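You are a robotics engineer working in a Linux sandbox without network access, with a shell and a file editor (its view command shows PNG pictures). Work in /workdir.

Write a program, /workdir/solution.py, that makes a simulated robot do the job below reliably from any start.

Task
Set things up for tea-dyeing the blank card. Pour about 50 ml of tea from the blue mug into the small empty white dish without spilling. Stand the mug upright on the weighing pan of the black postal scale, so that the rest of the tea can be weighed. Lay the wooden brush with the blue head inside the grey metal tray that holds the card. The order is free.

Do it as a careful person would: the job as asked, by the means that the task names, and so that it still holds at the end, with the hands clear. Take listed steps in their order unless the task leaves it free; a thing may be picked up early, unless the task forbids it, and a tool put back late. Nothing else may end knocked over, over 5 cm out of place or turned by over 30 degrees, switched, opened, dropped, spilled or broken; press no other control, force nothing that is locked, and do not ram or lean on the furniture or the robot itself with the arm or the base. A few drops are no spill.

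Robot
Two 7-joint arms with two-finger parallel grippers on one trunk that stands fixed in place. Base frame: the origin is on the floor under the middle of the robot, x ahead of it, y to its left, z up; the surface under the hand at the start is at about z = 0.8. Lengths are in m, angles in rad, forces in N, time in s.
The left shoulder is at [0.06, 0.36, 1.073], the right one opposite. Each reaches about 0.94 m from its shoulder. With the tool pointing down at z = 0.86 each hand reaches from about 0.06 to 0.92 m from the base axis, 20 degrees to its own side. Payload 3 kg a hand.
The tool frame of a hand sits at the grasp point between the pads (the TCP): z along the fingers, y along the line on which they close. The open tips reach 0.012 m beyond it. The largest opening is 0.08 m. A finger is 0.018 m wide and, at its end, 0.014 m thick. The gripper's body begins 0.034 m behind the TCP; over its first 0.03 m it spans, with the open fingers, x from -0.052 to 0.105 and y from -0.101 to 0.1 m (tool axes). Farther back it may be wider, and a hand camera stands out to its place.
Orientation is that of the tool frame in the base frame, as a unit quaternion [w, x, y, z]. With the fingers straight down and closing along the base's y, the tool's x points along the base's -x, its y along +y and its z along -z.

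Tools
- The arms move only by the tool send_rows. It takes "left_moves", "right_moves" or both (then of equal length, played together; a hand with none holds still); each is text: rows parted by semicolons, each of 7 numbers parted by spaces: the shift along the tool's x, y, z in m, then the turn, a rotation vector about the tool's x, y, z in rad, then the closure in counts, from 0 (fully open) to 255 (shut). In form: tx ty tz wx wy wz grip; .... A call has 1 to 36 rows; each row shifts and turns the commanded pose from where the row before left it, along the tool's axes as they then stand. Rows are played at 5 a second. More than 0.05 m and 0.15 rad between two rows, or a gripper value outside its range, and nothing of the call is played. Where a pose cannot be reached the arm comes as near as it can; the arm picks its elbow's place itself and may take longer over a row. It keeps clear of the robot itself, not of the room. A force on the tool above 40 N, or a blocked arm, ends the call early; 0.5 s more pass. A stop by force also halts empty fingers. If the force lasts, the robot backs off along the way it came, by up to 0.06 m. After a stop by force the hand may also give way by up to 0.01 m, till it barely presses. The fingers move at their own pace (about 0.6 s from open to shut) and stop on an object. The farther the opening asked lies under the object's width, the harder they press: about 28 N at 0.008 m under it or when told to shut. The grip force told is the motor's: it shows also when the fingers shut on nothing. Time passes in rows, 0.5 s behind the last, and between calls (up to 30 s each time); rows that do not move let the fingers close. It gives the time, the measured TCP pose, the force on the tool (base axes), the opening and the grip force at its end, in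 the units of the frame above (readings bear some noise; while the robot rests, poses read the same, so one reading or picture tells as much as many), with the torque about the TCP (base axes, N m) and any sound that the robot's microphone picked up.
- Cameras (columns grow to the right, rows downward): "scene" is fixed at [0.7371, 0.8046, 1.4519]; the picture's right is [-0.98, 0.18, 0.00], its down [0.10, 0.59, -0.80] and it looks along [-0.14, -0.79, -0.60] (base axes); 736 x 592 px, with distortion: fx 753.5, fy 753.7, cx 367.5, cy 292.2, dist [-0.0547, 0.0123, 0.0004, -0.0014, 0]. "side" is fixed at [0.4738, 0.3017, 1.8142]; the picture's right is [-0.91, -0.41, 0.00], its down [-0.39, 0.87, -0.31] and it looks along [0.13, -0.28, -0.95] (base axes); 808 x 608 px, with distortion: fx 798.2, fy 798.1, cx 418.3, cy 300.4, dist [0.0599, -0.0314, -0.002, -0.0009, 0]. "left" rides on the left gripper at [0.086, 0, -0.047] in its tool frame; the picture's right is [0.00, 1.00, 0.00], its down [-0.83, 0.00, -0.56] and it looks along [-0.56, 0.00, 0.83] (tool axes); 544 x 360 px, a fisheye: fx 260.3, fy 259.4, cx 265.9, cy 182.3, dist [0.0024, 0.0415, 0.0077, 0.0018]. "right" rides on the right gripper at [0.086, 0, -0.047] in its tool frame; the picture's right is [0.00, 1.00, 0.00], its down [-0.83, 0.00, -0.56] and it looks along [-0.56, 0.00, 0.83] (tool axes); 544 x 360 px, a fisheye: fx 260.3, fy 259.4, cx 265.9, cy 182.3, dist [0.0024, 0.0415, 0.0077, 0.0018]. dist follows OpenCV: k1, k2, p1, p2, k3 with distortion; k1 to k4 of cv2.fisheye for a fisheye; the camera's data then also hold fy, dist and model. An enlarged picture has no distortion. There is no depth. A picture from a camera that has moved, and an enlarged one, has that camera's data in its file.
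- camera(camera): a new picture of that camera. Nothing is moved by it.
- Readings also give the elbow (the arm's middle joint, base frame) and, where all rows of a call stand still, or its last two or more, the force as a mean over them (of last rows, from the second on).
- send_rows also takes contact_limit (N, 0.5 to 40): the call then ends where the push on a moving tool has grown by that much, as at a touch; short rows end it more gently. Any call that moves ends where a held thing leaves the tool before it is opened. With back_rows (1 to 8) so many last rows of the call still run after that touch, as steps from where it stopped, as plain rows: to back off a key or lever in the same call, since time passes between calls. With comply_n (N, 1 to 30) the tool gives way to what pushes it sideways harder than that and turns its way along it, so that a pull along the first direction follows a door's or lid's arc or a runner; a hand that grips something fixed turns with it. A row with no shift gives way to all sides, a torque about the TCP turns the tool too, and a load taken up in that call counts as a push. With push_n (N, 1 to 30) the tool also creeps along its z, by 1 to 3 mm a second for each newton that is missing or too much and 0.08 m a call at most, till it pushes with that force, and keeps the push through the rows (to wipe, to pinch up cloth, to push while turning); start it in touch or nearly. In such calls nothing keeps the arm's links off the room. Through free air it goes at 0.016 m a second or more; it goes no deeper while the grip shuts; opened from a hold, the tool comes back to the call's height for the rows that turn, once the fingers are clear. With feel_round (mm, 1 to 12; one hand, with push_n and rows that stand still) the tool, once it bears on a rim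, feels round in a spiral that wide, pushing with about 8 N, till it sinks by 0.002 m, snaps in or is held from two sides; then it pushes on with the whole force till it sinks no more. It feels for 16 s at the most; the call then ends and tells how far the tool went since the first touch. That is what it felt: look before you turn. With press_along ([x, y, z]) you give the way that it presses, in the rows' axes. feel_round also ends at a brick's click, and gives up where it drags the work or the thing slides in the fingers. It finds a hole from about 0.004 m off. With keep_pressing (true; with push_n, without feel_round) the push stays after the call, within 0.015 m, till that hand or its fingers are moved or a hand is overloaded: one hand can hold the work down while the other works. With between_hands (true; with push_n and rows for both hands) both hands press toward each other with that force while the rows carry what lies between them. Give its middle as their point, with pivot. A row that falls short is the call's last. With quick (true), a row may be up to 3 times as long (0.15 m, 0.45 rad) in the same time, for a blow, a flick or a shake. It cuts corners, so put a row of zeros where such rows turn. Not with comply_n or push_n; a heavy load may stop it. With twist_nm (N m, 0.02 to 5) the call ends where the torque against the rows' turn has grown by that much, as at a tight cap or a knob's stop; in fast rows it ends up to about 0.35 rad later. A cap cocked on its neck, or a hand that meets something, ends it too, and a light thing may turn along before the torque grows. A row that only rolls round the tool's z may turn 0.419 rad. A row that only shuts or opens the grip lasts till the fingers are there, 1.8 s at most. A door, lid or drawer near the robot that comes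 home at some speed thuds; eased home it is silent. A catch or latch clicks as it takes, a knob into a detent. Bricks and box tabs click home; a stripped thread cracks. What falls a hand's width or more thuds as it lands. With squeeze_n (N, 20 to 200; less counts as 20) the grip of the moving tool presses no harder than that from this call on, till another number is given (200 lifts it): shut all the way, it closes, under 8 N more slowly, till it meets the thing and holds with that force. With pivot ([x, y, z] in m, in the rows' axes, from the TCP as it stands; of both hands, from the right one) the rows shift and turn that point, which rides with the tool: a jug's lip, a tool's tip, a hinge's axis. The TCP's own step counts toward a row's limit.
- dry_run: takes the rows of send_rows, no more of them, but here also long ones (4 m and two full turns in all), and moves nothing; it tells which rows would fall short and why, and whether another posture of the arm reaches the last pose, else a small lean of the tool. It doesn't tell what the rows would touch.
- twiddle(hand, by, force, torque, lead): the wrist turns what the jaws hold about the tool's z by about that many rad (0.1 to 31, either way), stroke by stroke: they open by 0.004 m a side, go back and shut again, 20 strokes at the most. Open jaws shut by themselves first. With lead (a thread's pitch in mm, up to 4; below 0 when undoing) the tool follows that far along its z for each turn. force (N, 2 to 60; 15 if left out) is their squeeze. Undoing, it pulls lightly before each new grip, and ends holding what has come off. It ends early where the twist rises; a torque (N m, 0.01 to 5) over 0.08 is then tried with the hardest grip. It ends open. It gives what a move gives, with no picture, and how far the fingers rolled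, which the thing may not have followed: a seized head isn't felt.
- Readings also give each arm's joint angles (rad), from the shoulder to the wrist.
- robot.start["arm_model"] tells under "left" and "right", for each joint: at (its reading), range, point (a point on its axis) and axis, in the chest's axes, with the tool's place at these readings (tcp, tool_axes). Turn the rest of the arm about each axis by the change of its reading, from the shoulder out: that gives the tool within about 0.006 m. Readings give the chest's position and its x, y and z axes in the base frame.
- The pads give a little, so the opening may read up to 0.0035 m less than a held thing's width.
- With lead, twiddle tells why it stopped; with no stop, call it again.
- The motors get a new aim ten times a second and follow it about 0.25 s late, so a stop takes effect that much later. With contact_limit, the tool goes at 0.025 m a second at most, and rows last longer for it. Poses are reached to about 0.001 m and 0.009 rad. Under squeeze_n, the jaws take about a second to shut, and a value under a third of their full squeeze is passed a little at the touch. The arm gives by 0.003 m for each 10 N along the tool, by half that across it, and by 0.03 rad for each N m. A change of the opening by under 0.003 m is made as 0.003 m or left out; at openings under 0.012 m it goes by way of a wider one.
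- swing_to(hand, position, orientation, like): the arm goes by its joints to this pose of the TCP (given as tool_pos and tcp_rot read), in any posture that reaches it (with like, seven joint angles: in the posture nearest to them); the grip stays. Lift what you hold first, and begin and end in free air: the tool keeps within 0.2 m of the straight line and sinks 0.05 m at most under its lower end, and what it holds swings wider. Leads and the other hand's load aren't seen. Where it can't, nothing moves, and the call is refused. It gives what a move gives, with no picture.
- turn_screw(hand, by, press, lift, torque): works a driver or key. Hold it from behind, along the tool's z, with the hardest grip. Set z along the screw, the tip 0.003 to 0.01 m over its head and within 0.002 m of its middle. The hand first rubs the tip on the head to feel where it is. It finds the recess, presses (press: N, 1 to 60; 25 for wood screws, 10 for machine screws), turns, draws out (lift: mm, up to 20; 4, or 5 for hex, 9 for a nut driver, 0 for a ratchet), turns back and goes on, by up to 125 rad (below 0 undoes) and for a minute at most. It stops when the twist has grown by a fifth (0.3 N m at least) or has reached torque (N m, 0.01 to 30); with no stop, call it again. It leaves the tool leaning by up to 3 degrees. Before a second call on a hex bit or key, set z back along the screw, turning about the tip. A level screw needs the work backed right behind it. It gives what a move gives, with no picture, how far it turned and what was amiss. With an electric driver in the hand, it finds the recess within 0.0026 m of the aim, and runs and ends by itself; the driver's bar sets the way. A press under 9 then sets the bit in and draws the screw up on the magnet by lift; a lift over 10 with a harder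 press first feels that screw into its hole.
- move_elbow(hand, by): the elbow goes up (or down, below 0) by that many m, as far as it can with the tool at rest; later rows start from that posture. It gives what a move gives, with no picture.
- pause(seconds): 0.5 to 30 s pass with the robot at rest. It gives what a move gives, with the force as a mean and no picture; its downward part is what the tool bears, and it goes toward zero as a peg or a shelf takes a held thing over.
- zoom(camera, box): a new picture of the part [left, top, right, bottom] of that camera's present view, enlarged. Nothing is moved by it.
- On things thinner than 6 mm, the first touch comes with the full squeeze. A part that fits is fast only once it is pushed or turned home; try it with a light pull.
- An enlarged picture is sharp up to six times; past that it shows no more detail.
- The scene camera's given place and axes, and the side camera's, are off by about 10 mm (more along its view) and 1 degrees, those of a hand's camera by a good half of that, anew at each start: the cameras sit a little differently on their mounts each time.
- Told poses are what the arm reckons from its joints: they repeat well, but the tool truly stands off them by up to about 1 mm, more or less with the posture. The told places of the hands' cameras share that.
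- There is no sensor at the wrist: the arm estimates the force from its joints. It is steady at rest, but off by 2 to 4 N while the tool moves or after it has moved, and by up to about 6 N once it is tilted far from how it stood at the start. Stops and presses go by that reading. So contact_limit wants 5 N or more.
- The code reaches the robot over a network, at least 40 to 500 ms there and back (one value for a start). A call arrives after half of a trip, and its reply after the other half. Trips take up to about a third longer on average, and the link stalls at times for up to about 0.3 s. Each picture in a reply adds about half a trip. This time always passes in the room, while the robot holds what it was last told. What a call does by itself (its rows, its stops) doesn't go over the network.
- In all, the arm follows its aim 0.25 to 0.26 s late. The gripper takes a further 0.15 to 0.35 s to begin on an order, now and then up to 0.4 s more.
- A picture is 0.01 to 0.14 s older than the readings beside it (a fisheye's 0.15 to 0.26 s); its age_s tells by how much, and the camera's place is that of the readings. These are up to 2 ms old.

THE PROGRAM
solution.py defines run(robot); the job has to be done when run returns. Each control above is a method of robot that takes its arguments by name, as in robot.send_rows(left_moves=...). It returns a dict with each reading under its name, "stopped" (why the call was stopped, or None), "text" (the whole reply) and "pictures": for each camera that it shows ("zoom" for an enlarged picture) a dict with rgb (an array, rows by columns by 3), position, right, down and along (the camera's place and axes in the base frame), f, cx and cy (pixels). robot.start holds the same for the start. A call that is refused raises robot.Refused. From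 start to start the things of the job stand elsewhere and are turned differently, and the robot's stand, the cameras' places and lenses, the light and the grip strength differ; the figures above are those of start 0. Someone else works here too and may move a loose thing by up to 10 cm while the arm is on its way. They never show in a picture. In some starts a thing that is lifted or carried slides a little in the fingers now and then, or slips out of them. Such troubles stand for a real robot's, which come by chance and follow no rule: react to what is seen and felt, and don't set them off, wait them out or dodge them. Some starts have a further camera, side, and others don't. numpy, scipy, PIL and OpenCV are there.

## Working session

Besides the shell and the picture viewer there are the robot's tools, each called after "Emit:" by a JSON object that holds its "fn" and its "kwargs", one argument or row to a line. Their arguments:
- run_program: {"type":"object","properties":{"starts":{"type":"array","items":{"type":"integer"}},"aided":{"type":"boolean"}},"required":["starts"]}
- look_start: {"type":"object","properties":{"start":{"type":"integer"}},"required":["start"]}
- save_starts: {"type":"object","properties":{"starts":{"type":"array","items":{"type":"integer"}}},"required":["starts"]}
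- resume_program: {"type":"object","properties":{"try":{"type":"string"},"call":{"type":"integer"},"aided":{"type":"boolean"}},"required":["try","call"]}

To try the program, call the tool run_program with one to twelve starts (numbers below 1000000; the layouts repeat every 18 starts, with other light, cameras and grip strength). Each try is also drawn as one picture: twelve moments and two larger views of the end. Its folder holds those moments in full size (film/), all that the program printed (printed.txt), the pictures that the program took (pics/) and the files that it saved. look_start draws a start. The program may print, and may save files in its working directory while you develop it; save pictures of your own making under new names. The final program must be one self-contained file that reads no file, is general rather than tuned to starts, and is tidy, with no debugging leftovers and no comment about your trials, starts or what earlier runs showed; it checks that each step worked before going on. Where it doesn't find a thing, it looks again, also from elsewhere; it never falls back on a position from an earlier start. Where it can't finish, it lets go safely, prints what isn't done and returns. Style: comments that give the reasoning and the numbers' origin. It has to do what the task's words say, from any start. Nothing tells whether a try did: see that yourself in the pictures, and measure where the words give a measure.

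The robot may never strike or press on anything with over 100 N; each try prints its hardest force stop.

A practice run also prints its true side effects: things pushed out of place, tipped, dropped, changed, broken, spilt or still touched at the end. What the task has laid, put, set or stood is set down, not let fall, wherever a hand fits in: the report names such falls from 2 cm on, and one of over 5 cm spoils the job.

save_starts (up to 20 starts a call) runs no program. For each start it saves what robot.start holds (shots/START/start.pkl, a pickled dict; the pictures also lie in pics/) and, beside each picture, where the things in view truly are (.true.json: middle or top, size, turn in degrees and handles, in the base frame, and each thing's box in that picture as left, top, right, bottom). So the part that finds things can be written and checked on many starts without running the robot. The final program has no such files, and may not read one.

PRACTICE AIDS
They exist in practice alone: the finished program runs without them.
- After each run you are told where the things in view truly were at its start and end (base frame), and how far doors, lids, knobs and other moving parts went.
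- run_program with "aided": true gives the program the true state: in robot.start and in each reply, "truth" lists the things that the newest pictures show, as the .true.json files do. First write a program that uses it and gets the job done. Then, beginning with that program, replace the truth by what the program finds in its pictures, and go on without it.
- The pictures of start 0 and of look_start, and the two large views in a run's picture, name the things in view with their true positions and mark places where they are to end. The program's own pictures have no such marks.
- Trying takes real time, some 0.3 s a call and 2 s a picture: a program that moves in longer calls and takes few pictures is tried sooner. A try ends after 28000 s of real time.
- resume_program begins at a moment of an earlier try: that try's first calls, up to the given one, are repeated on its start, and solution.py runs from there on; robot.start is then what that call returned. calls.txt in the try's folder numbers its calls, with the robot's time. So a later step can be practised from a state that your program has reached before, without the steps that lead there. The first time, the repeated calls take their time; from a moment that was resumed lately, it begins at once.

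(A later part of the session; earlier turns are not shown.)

View /workdir/dev/a.png

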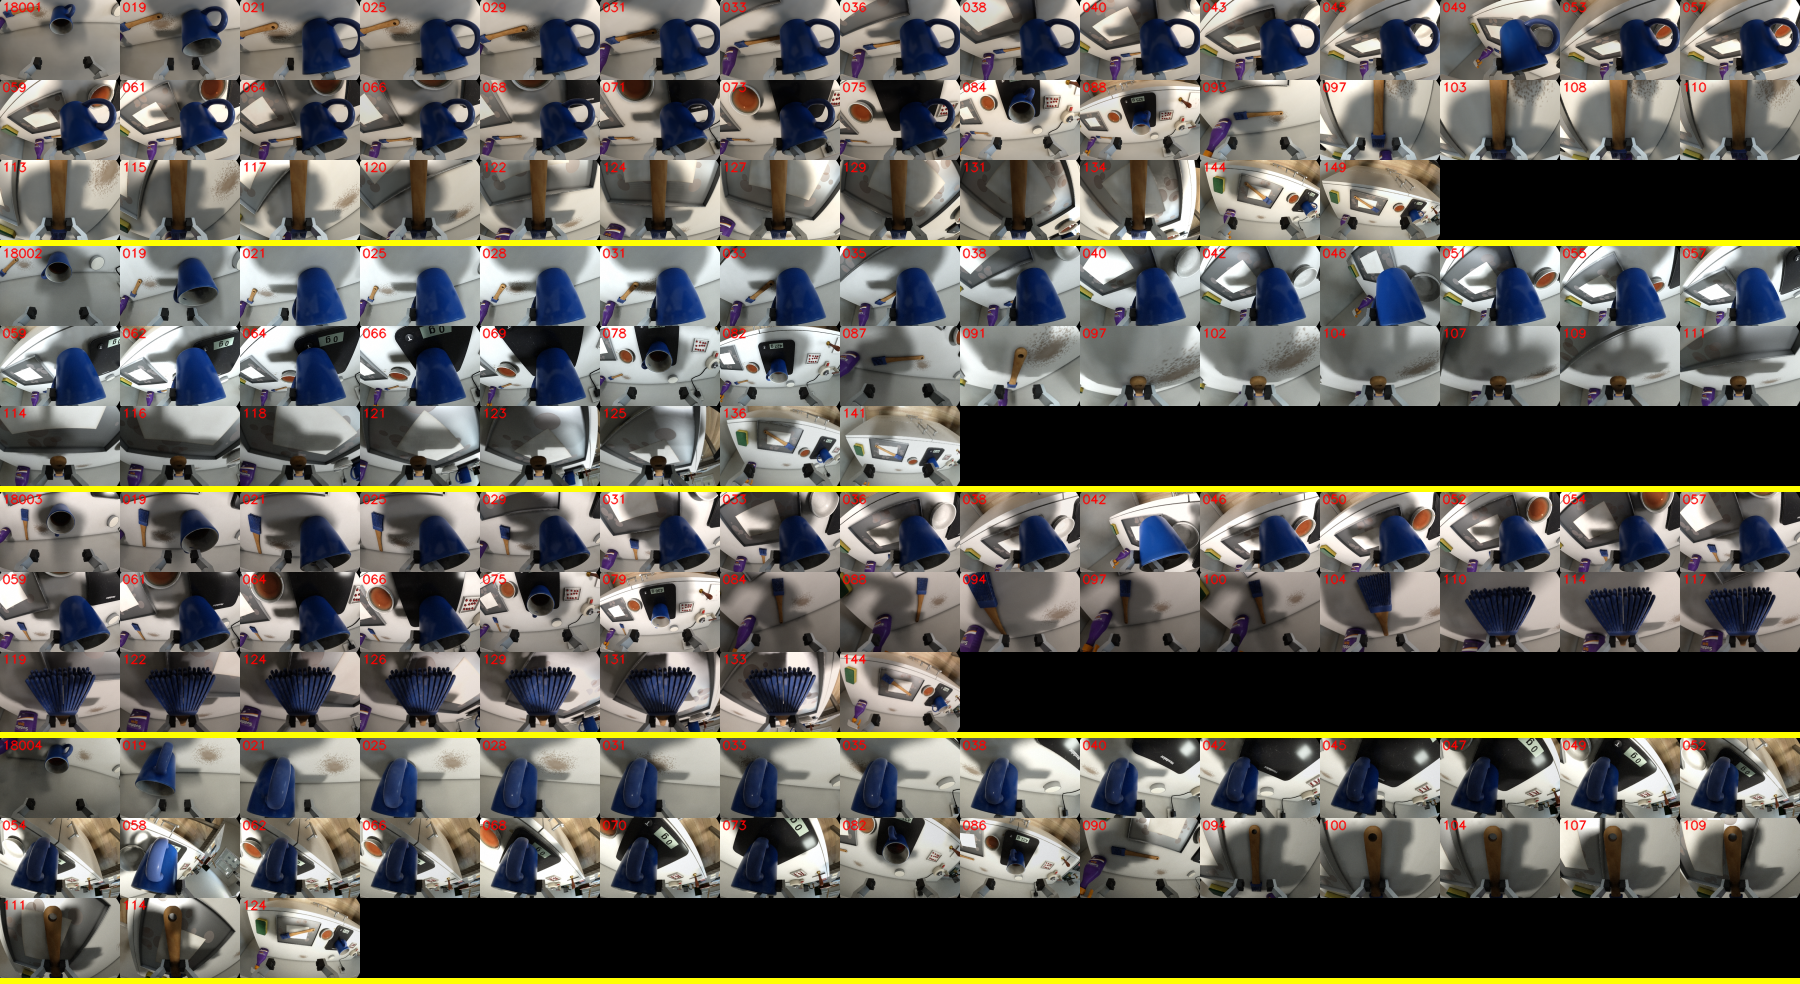

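View /workdir/dev/b.png

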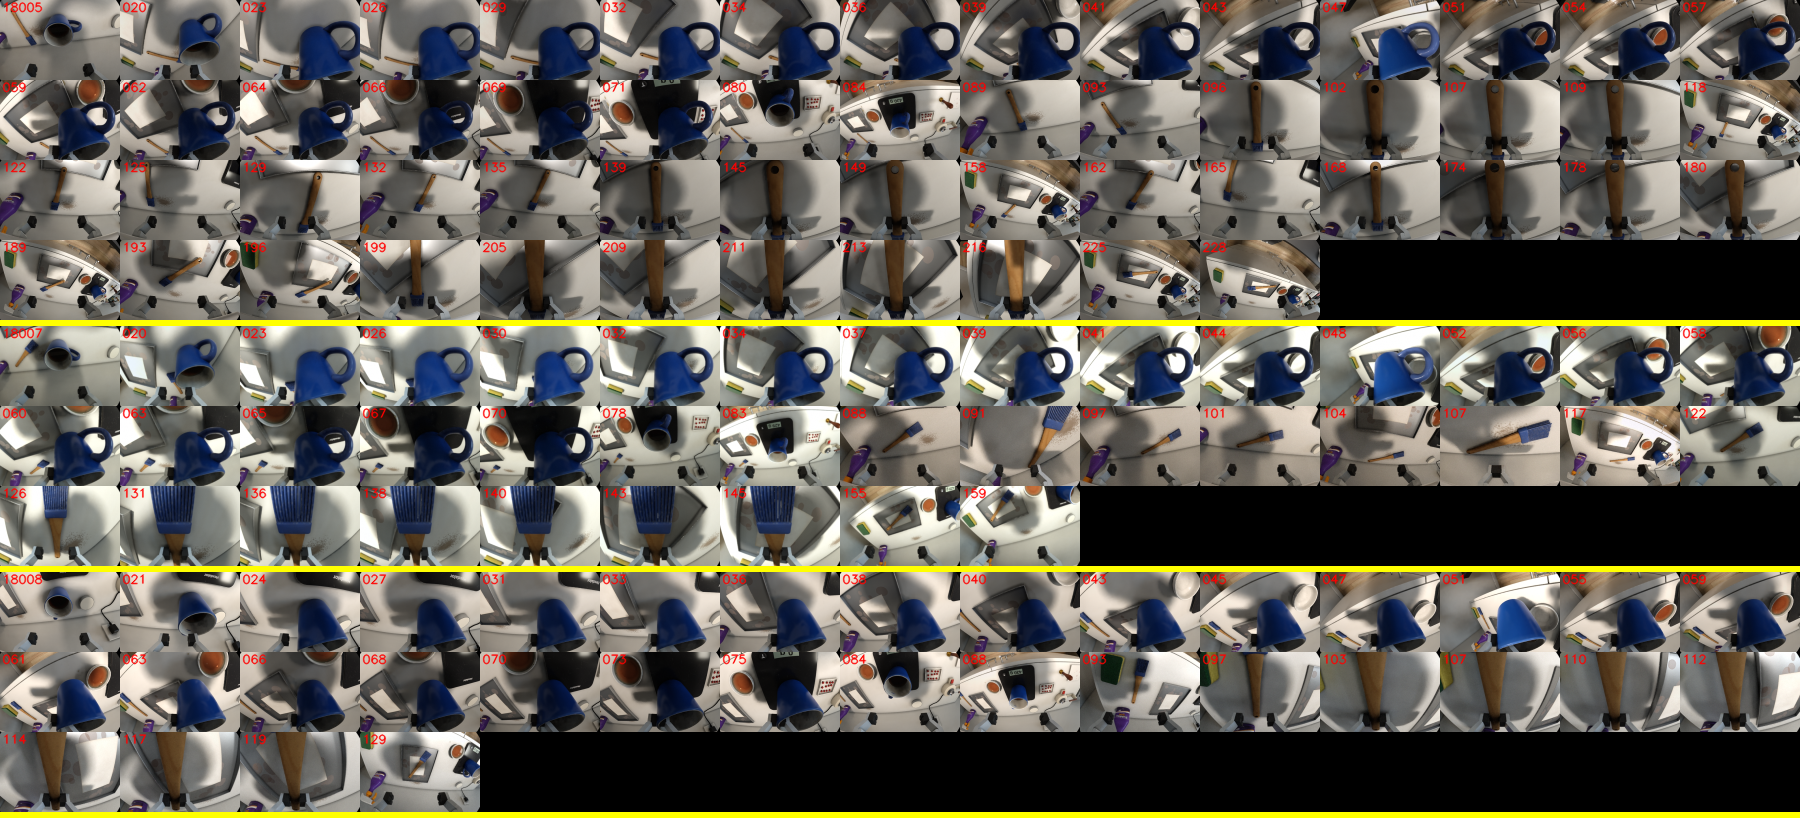

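View /workdir/dev/c.png

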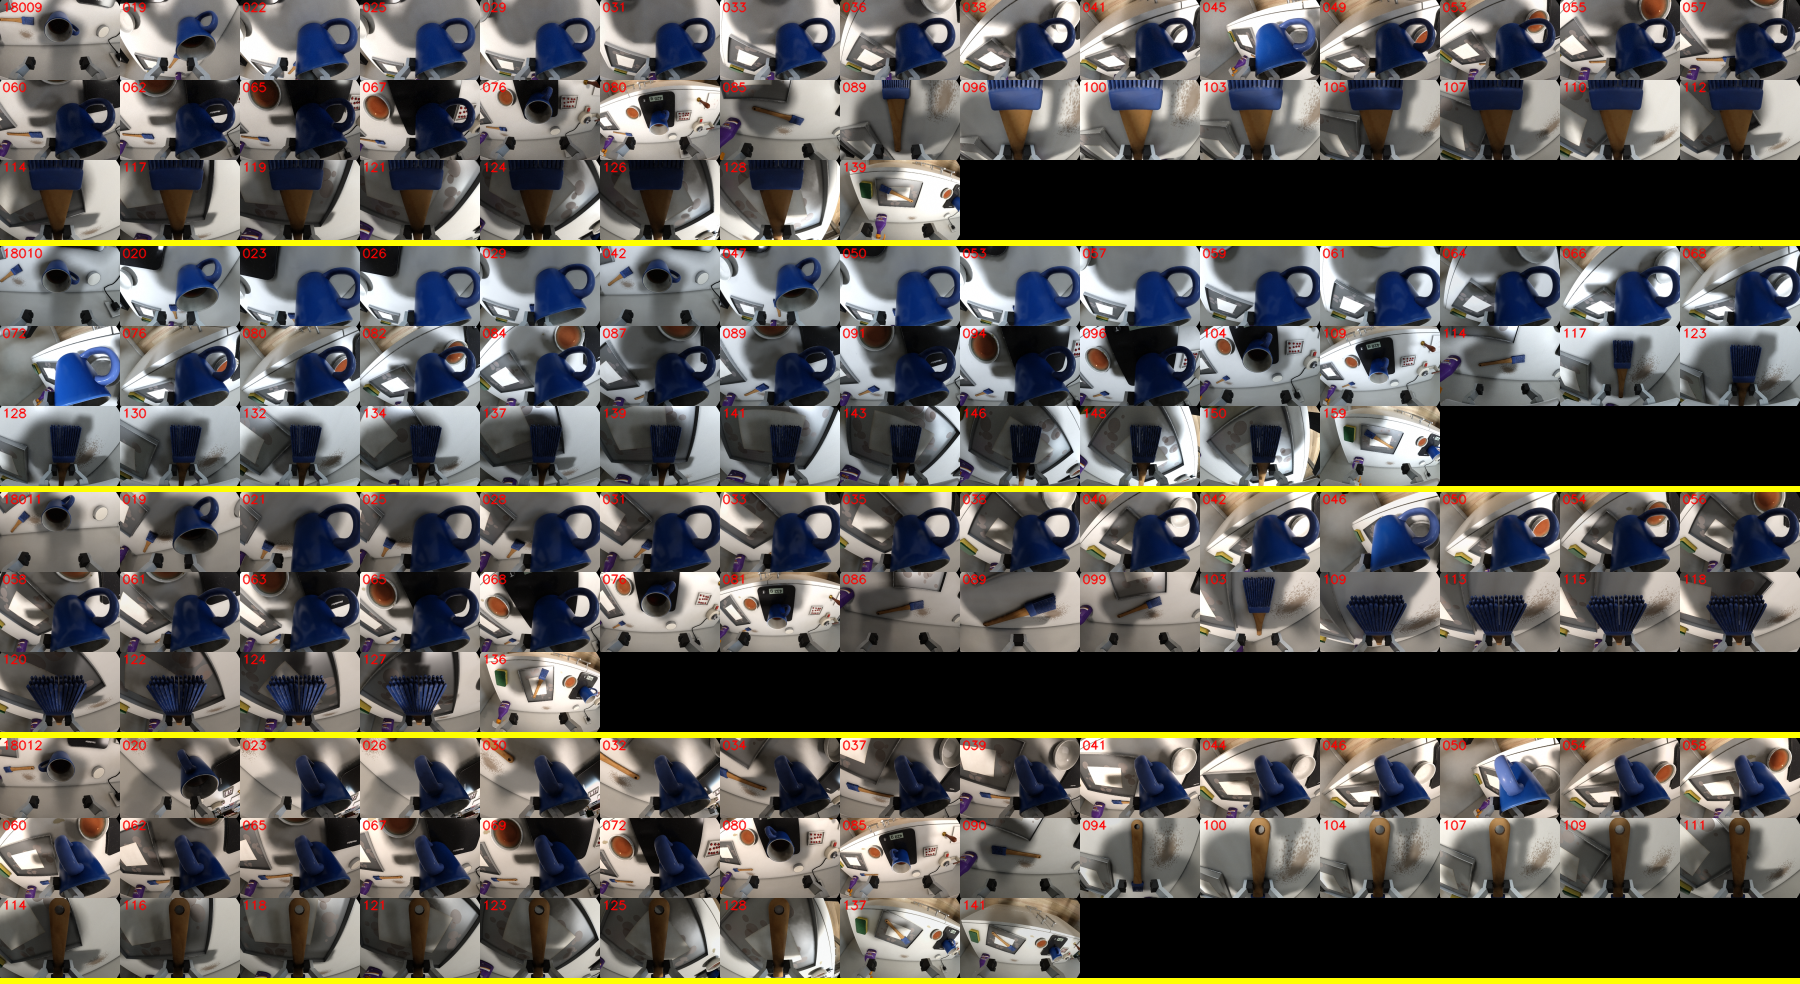

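View /workdir/dev/d.png

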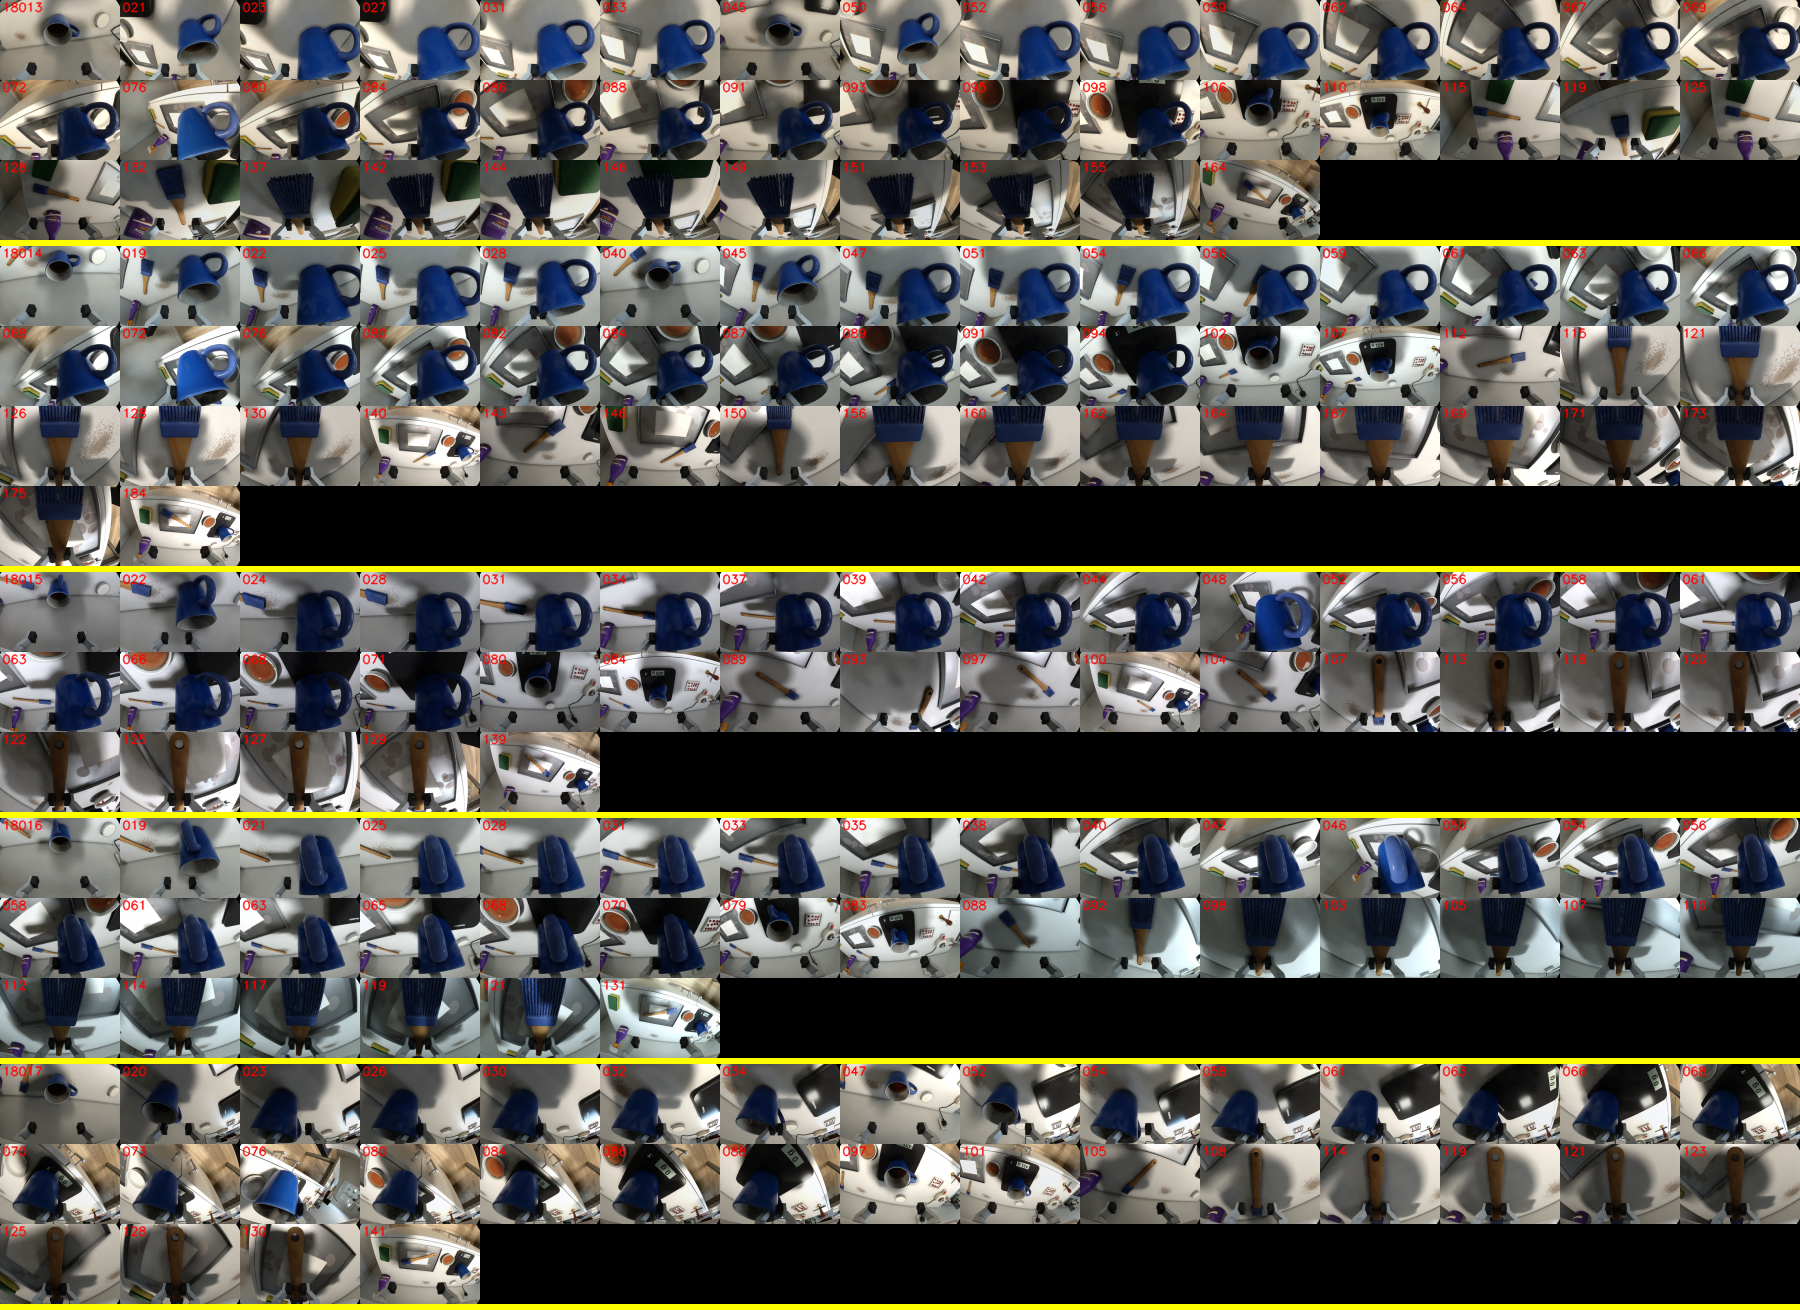

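```bash
cd /workdir; for s in 071_start18000 071_start18006 072_start18010 072_start18013 072_start18014 072_start18017; do echo "== $s"; sed -n 19,42p runs/$s/calls.txt | awk '{printf "%s:%s(%s) ",$1,substr($4,1,4),$2}'; echo; done; grep -n -A12 "def over_edge" solution.py; grep -n -A16 "def carry_aside" solution.py; cat runs/071_start18000/pics/029_left.json | head -c 600; python3 - <<'E'
import cv2,numpy as np
d='/workdir/runs/071_start18000/pics/'
cv2.imwrite('/workdir/dev/m2.png',np.hstack([cv2.imread(d+n+'_left.png') for n in ('026','029','038')]))
E
```

```text
== 071_start18000
19:send(35.0) 20:send(36.5) 21:came(36.8) 22:dry_(37.2) 23:send(39.1) 24:came(39.3) 25:send(41.5) 26:send(42.9) 27:send(44.8) 28:send(46.5) 29:dry_(46.8) 30:send(48.5) 31:came(48.7) 32:dry_(49.2) 33:send(51.5) 34:came(51.7) 35:dry_(53.1) 36:send(55.2) 37:came(55.4) 38:zoom(55.8) 39:dry_(57.3) 40:send(59.0) 41:came(59.2) 42:send(62.1) 
== 071_start18006
19:send(34.9) 20:send(36.4) 21:came(36.6) 22:dry_(37.1) 23:send(38.9) 24:came(39.1) 25:send(40.9) 26:send(42.3) 27:send(45.3) 28:send(46.6) 29:send(48.5) 30:send(50.2) 31:dry_(50.6) 32:send(52.1) 33:came(52.3) 34:zoom(52.7) 35:dry_(54.3) 36:send(56.0) 37:came(56.2) 38:send(59.1) 39:came(59.3) 40:send(60.8) 41:send(62.3) 42:came(62.5) 
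== 072_start18010
19:came(36.1) 20:send(37.4) 21:send(38.8) 22:came(38.9) 23:dry_(39.1) 24:send(40.8) 25:came(40.9) 26:send(42.6) 27:send(43.8) 28:send(46.8) 29:send(48.0) 30:send(49.7) 31:send(51.3) 32:dry_(51.6) 33:move(52.5) 34:send(56.1) 35:came(56.2) 36:zoom(56.8) 37:dry_(59.7) 38:send(63.6) 39:came(63.7) 40:send(66.4) 41:came(66.5) 42:send(67.9) 
== 072_start18013
19:send(41.1) 20:send(42.7) 21:came(43.1) 22:dry_(43.9) 23:send(46.6) 24:came(47.0) 25:send(50.1) 26:came(50.4) 27:send(52.5) 28:send(55.7) 29:send(57.2) 30:send(59.3) 31:send(61.0) 32:dry_(61.5) 33:move(62.6) 34:send(66.4) 35:came(66.7) 36:zoom(67.4) 37:dry_(69.9) 38:send(73.9) 39:came(74.3) 40:send(77.4) 41:came(77.8) 42:send(79.9) 
== 072_start18014
19:send(31.4) 20:send(32.8) 21:came(33.0) 22:dry_(33.3) 23:send(34.8) 24:came(34.8) 25:send(36.6) 26:send(37.7) 27:send(40.7) 28:send(42.0) 29:send(43.8) 30:send(45.1) 31:dry_(45.4) 32:send(47.6) 33:came(47.6) 34:zoom(47.9) 35:dry_(50.3) 36:send(52.7) 37:came(52.7) 38:send(55.4) 39:came(55.5) 40:send(57.0) 41:send(58.5) 42:came(58.6) 
== 072_start18017
19:came(34.8) 20:send(36.3) 21:send(37.8) 22:came(37.9) 23:dry_(38.3) 24:send(40.1) 25:came(40.2) 26:send(42.1) 27:came(42.3) 28:send(44.2) 29:came(44.4) 30:send(46.1) 31:send(47.4) 32:send(50.4) 33:send(51.7) 34:send(53.6) 35:send(55.0) 36:dry_(55.4) 37:move(56.7) 38:send(59.0) 39:came(59.1) 40:zoom(59.5) 41:dry_(62.1) 42:send(64.8) 
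1040:    def over_edge(self, place):
1041-        """Whether a mug at that place has uneven ground under it."""
1042-        return np.ptp(self.ground(circle_outline(place, MUG_RADIUS)[0], 0.005)) > 0
1043-
1044-    def on_counter(self, survey, near=None):
1045-        """The cells of the counter's top; with `near`, those to which it may have been moved."""
1046-        ahead = survey.cells[..., 0]
1047-        cells = (ahead < self.wall + 0.004) & (ahead > self.wall - COUNTER_DEPTH)
1048-        return cells if near is None else cells & (level_distance(survey.cells, near.place) < near.size[0] / 2 + 0.15)
1049-
1050-    def travel(self, arm, goal):
1051-        """Move an empty hand: straight if that is clear, else by way of poses higher up and further back."""
1052-        arm.raise_elbow()
1124:    def carry_aside(self, arm, holds, missed=None, spots=()):
1125-        """Take the load to over the nearest of a bare place, where it came from, and these `spots`.
1126-
1127-        `missed` is a thing that wasn't seen in its place, and so may be anywhere within 0.1 m of it.
1128-        """
1129-        if missed is not None:
1130-            missed.radius += 0.1
1131-        here = arm.load_pose()[:3, 3]
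1132-        goal = min([self.free_place(arm), arm.source, *spots], key=lambda spot: level_distance(spot[:3, 3], here))
1133-        if holds():
1134-            self.carry(arm, goal, holds)
1135-        if missed is not None:
1136-            missed.radius -= 0.1
1137-
1138-    def rest(self, arm):
1139-        pose = tool_pose(REST[arm.side], 0.0, 0.1)
1140-        if arm.held is None and level_distance(arm.pose[:3, 3], pose[:3, 3]) > 0.02:
{"position": [0.7038, 0.0598, 0.9247], "right": [0.2126, 0.9747, 0.07], "down": [0.6756, -0.1983, 0.7101], "along": [0.7059, -0.1037, -0.7006], "f": 260.3, "cx": 265.9, "cy": 182.3, "fy": 259.4, "dist": [0.0024, 0.0415, 0.0077, 0.0018], "model": "fisheye", "age_s": 0.187}
```

View /workdir/dev/m2.png

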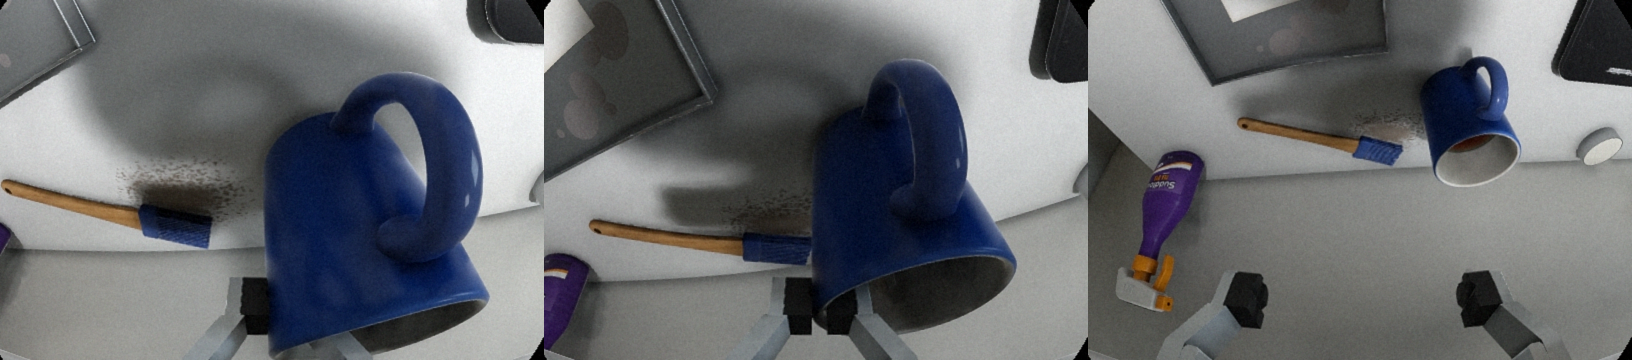

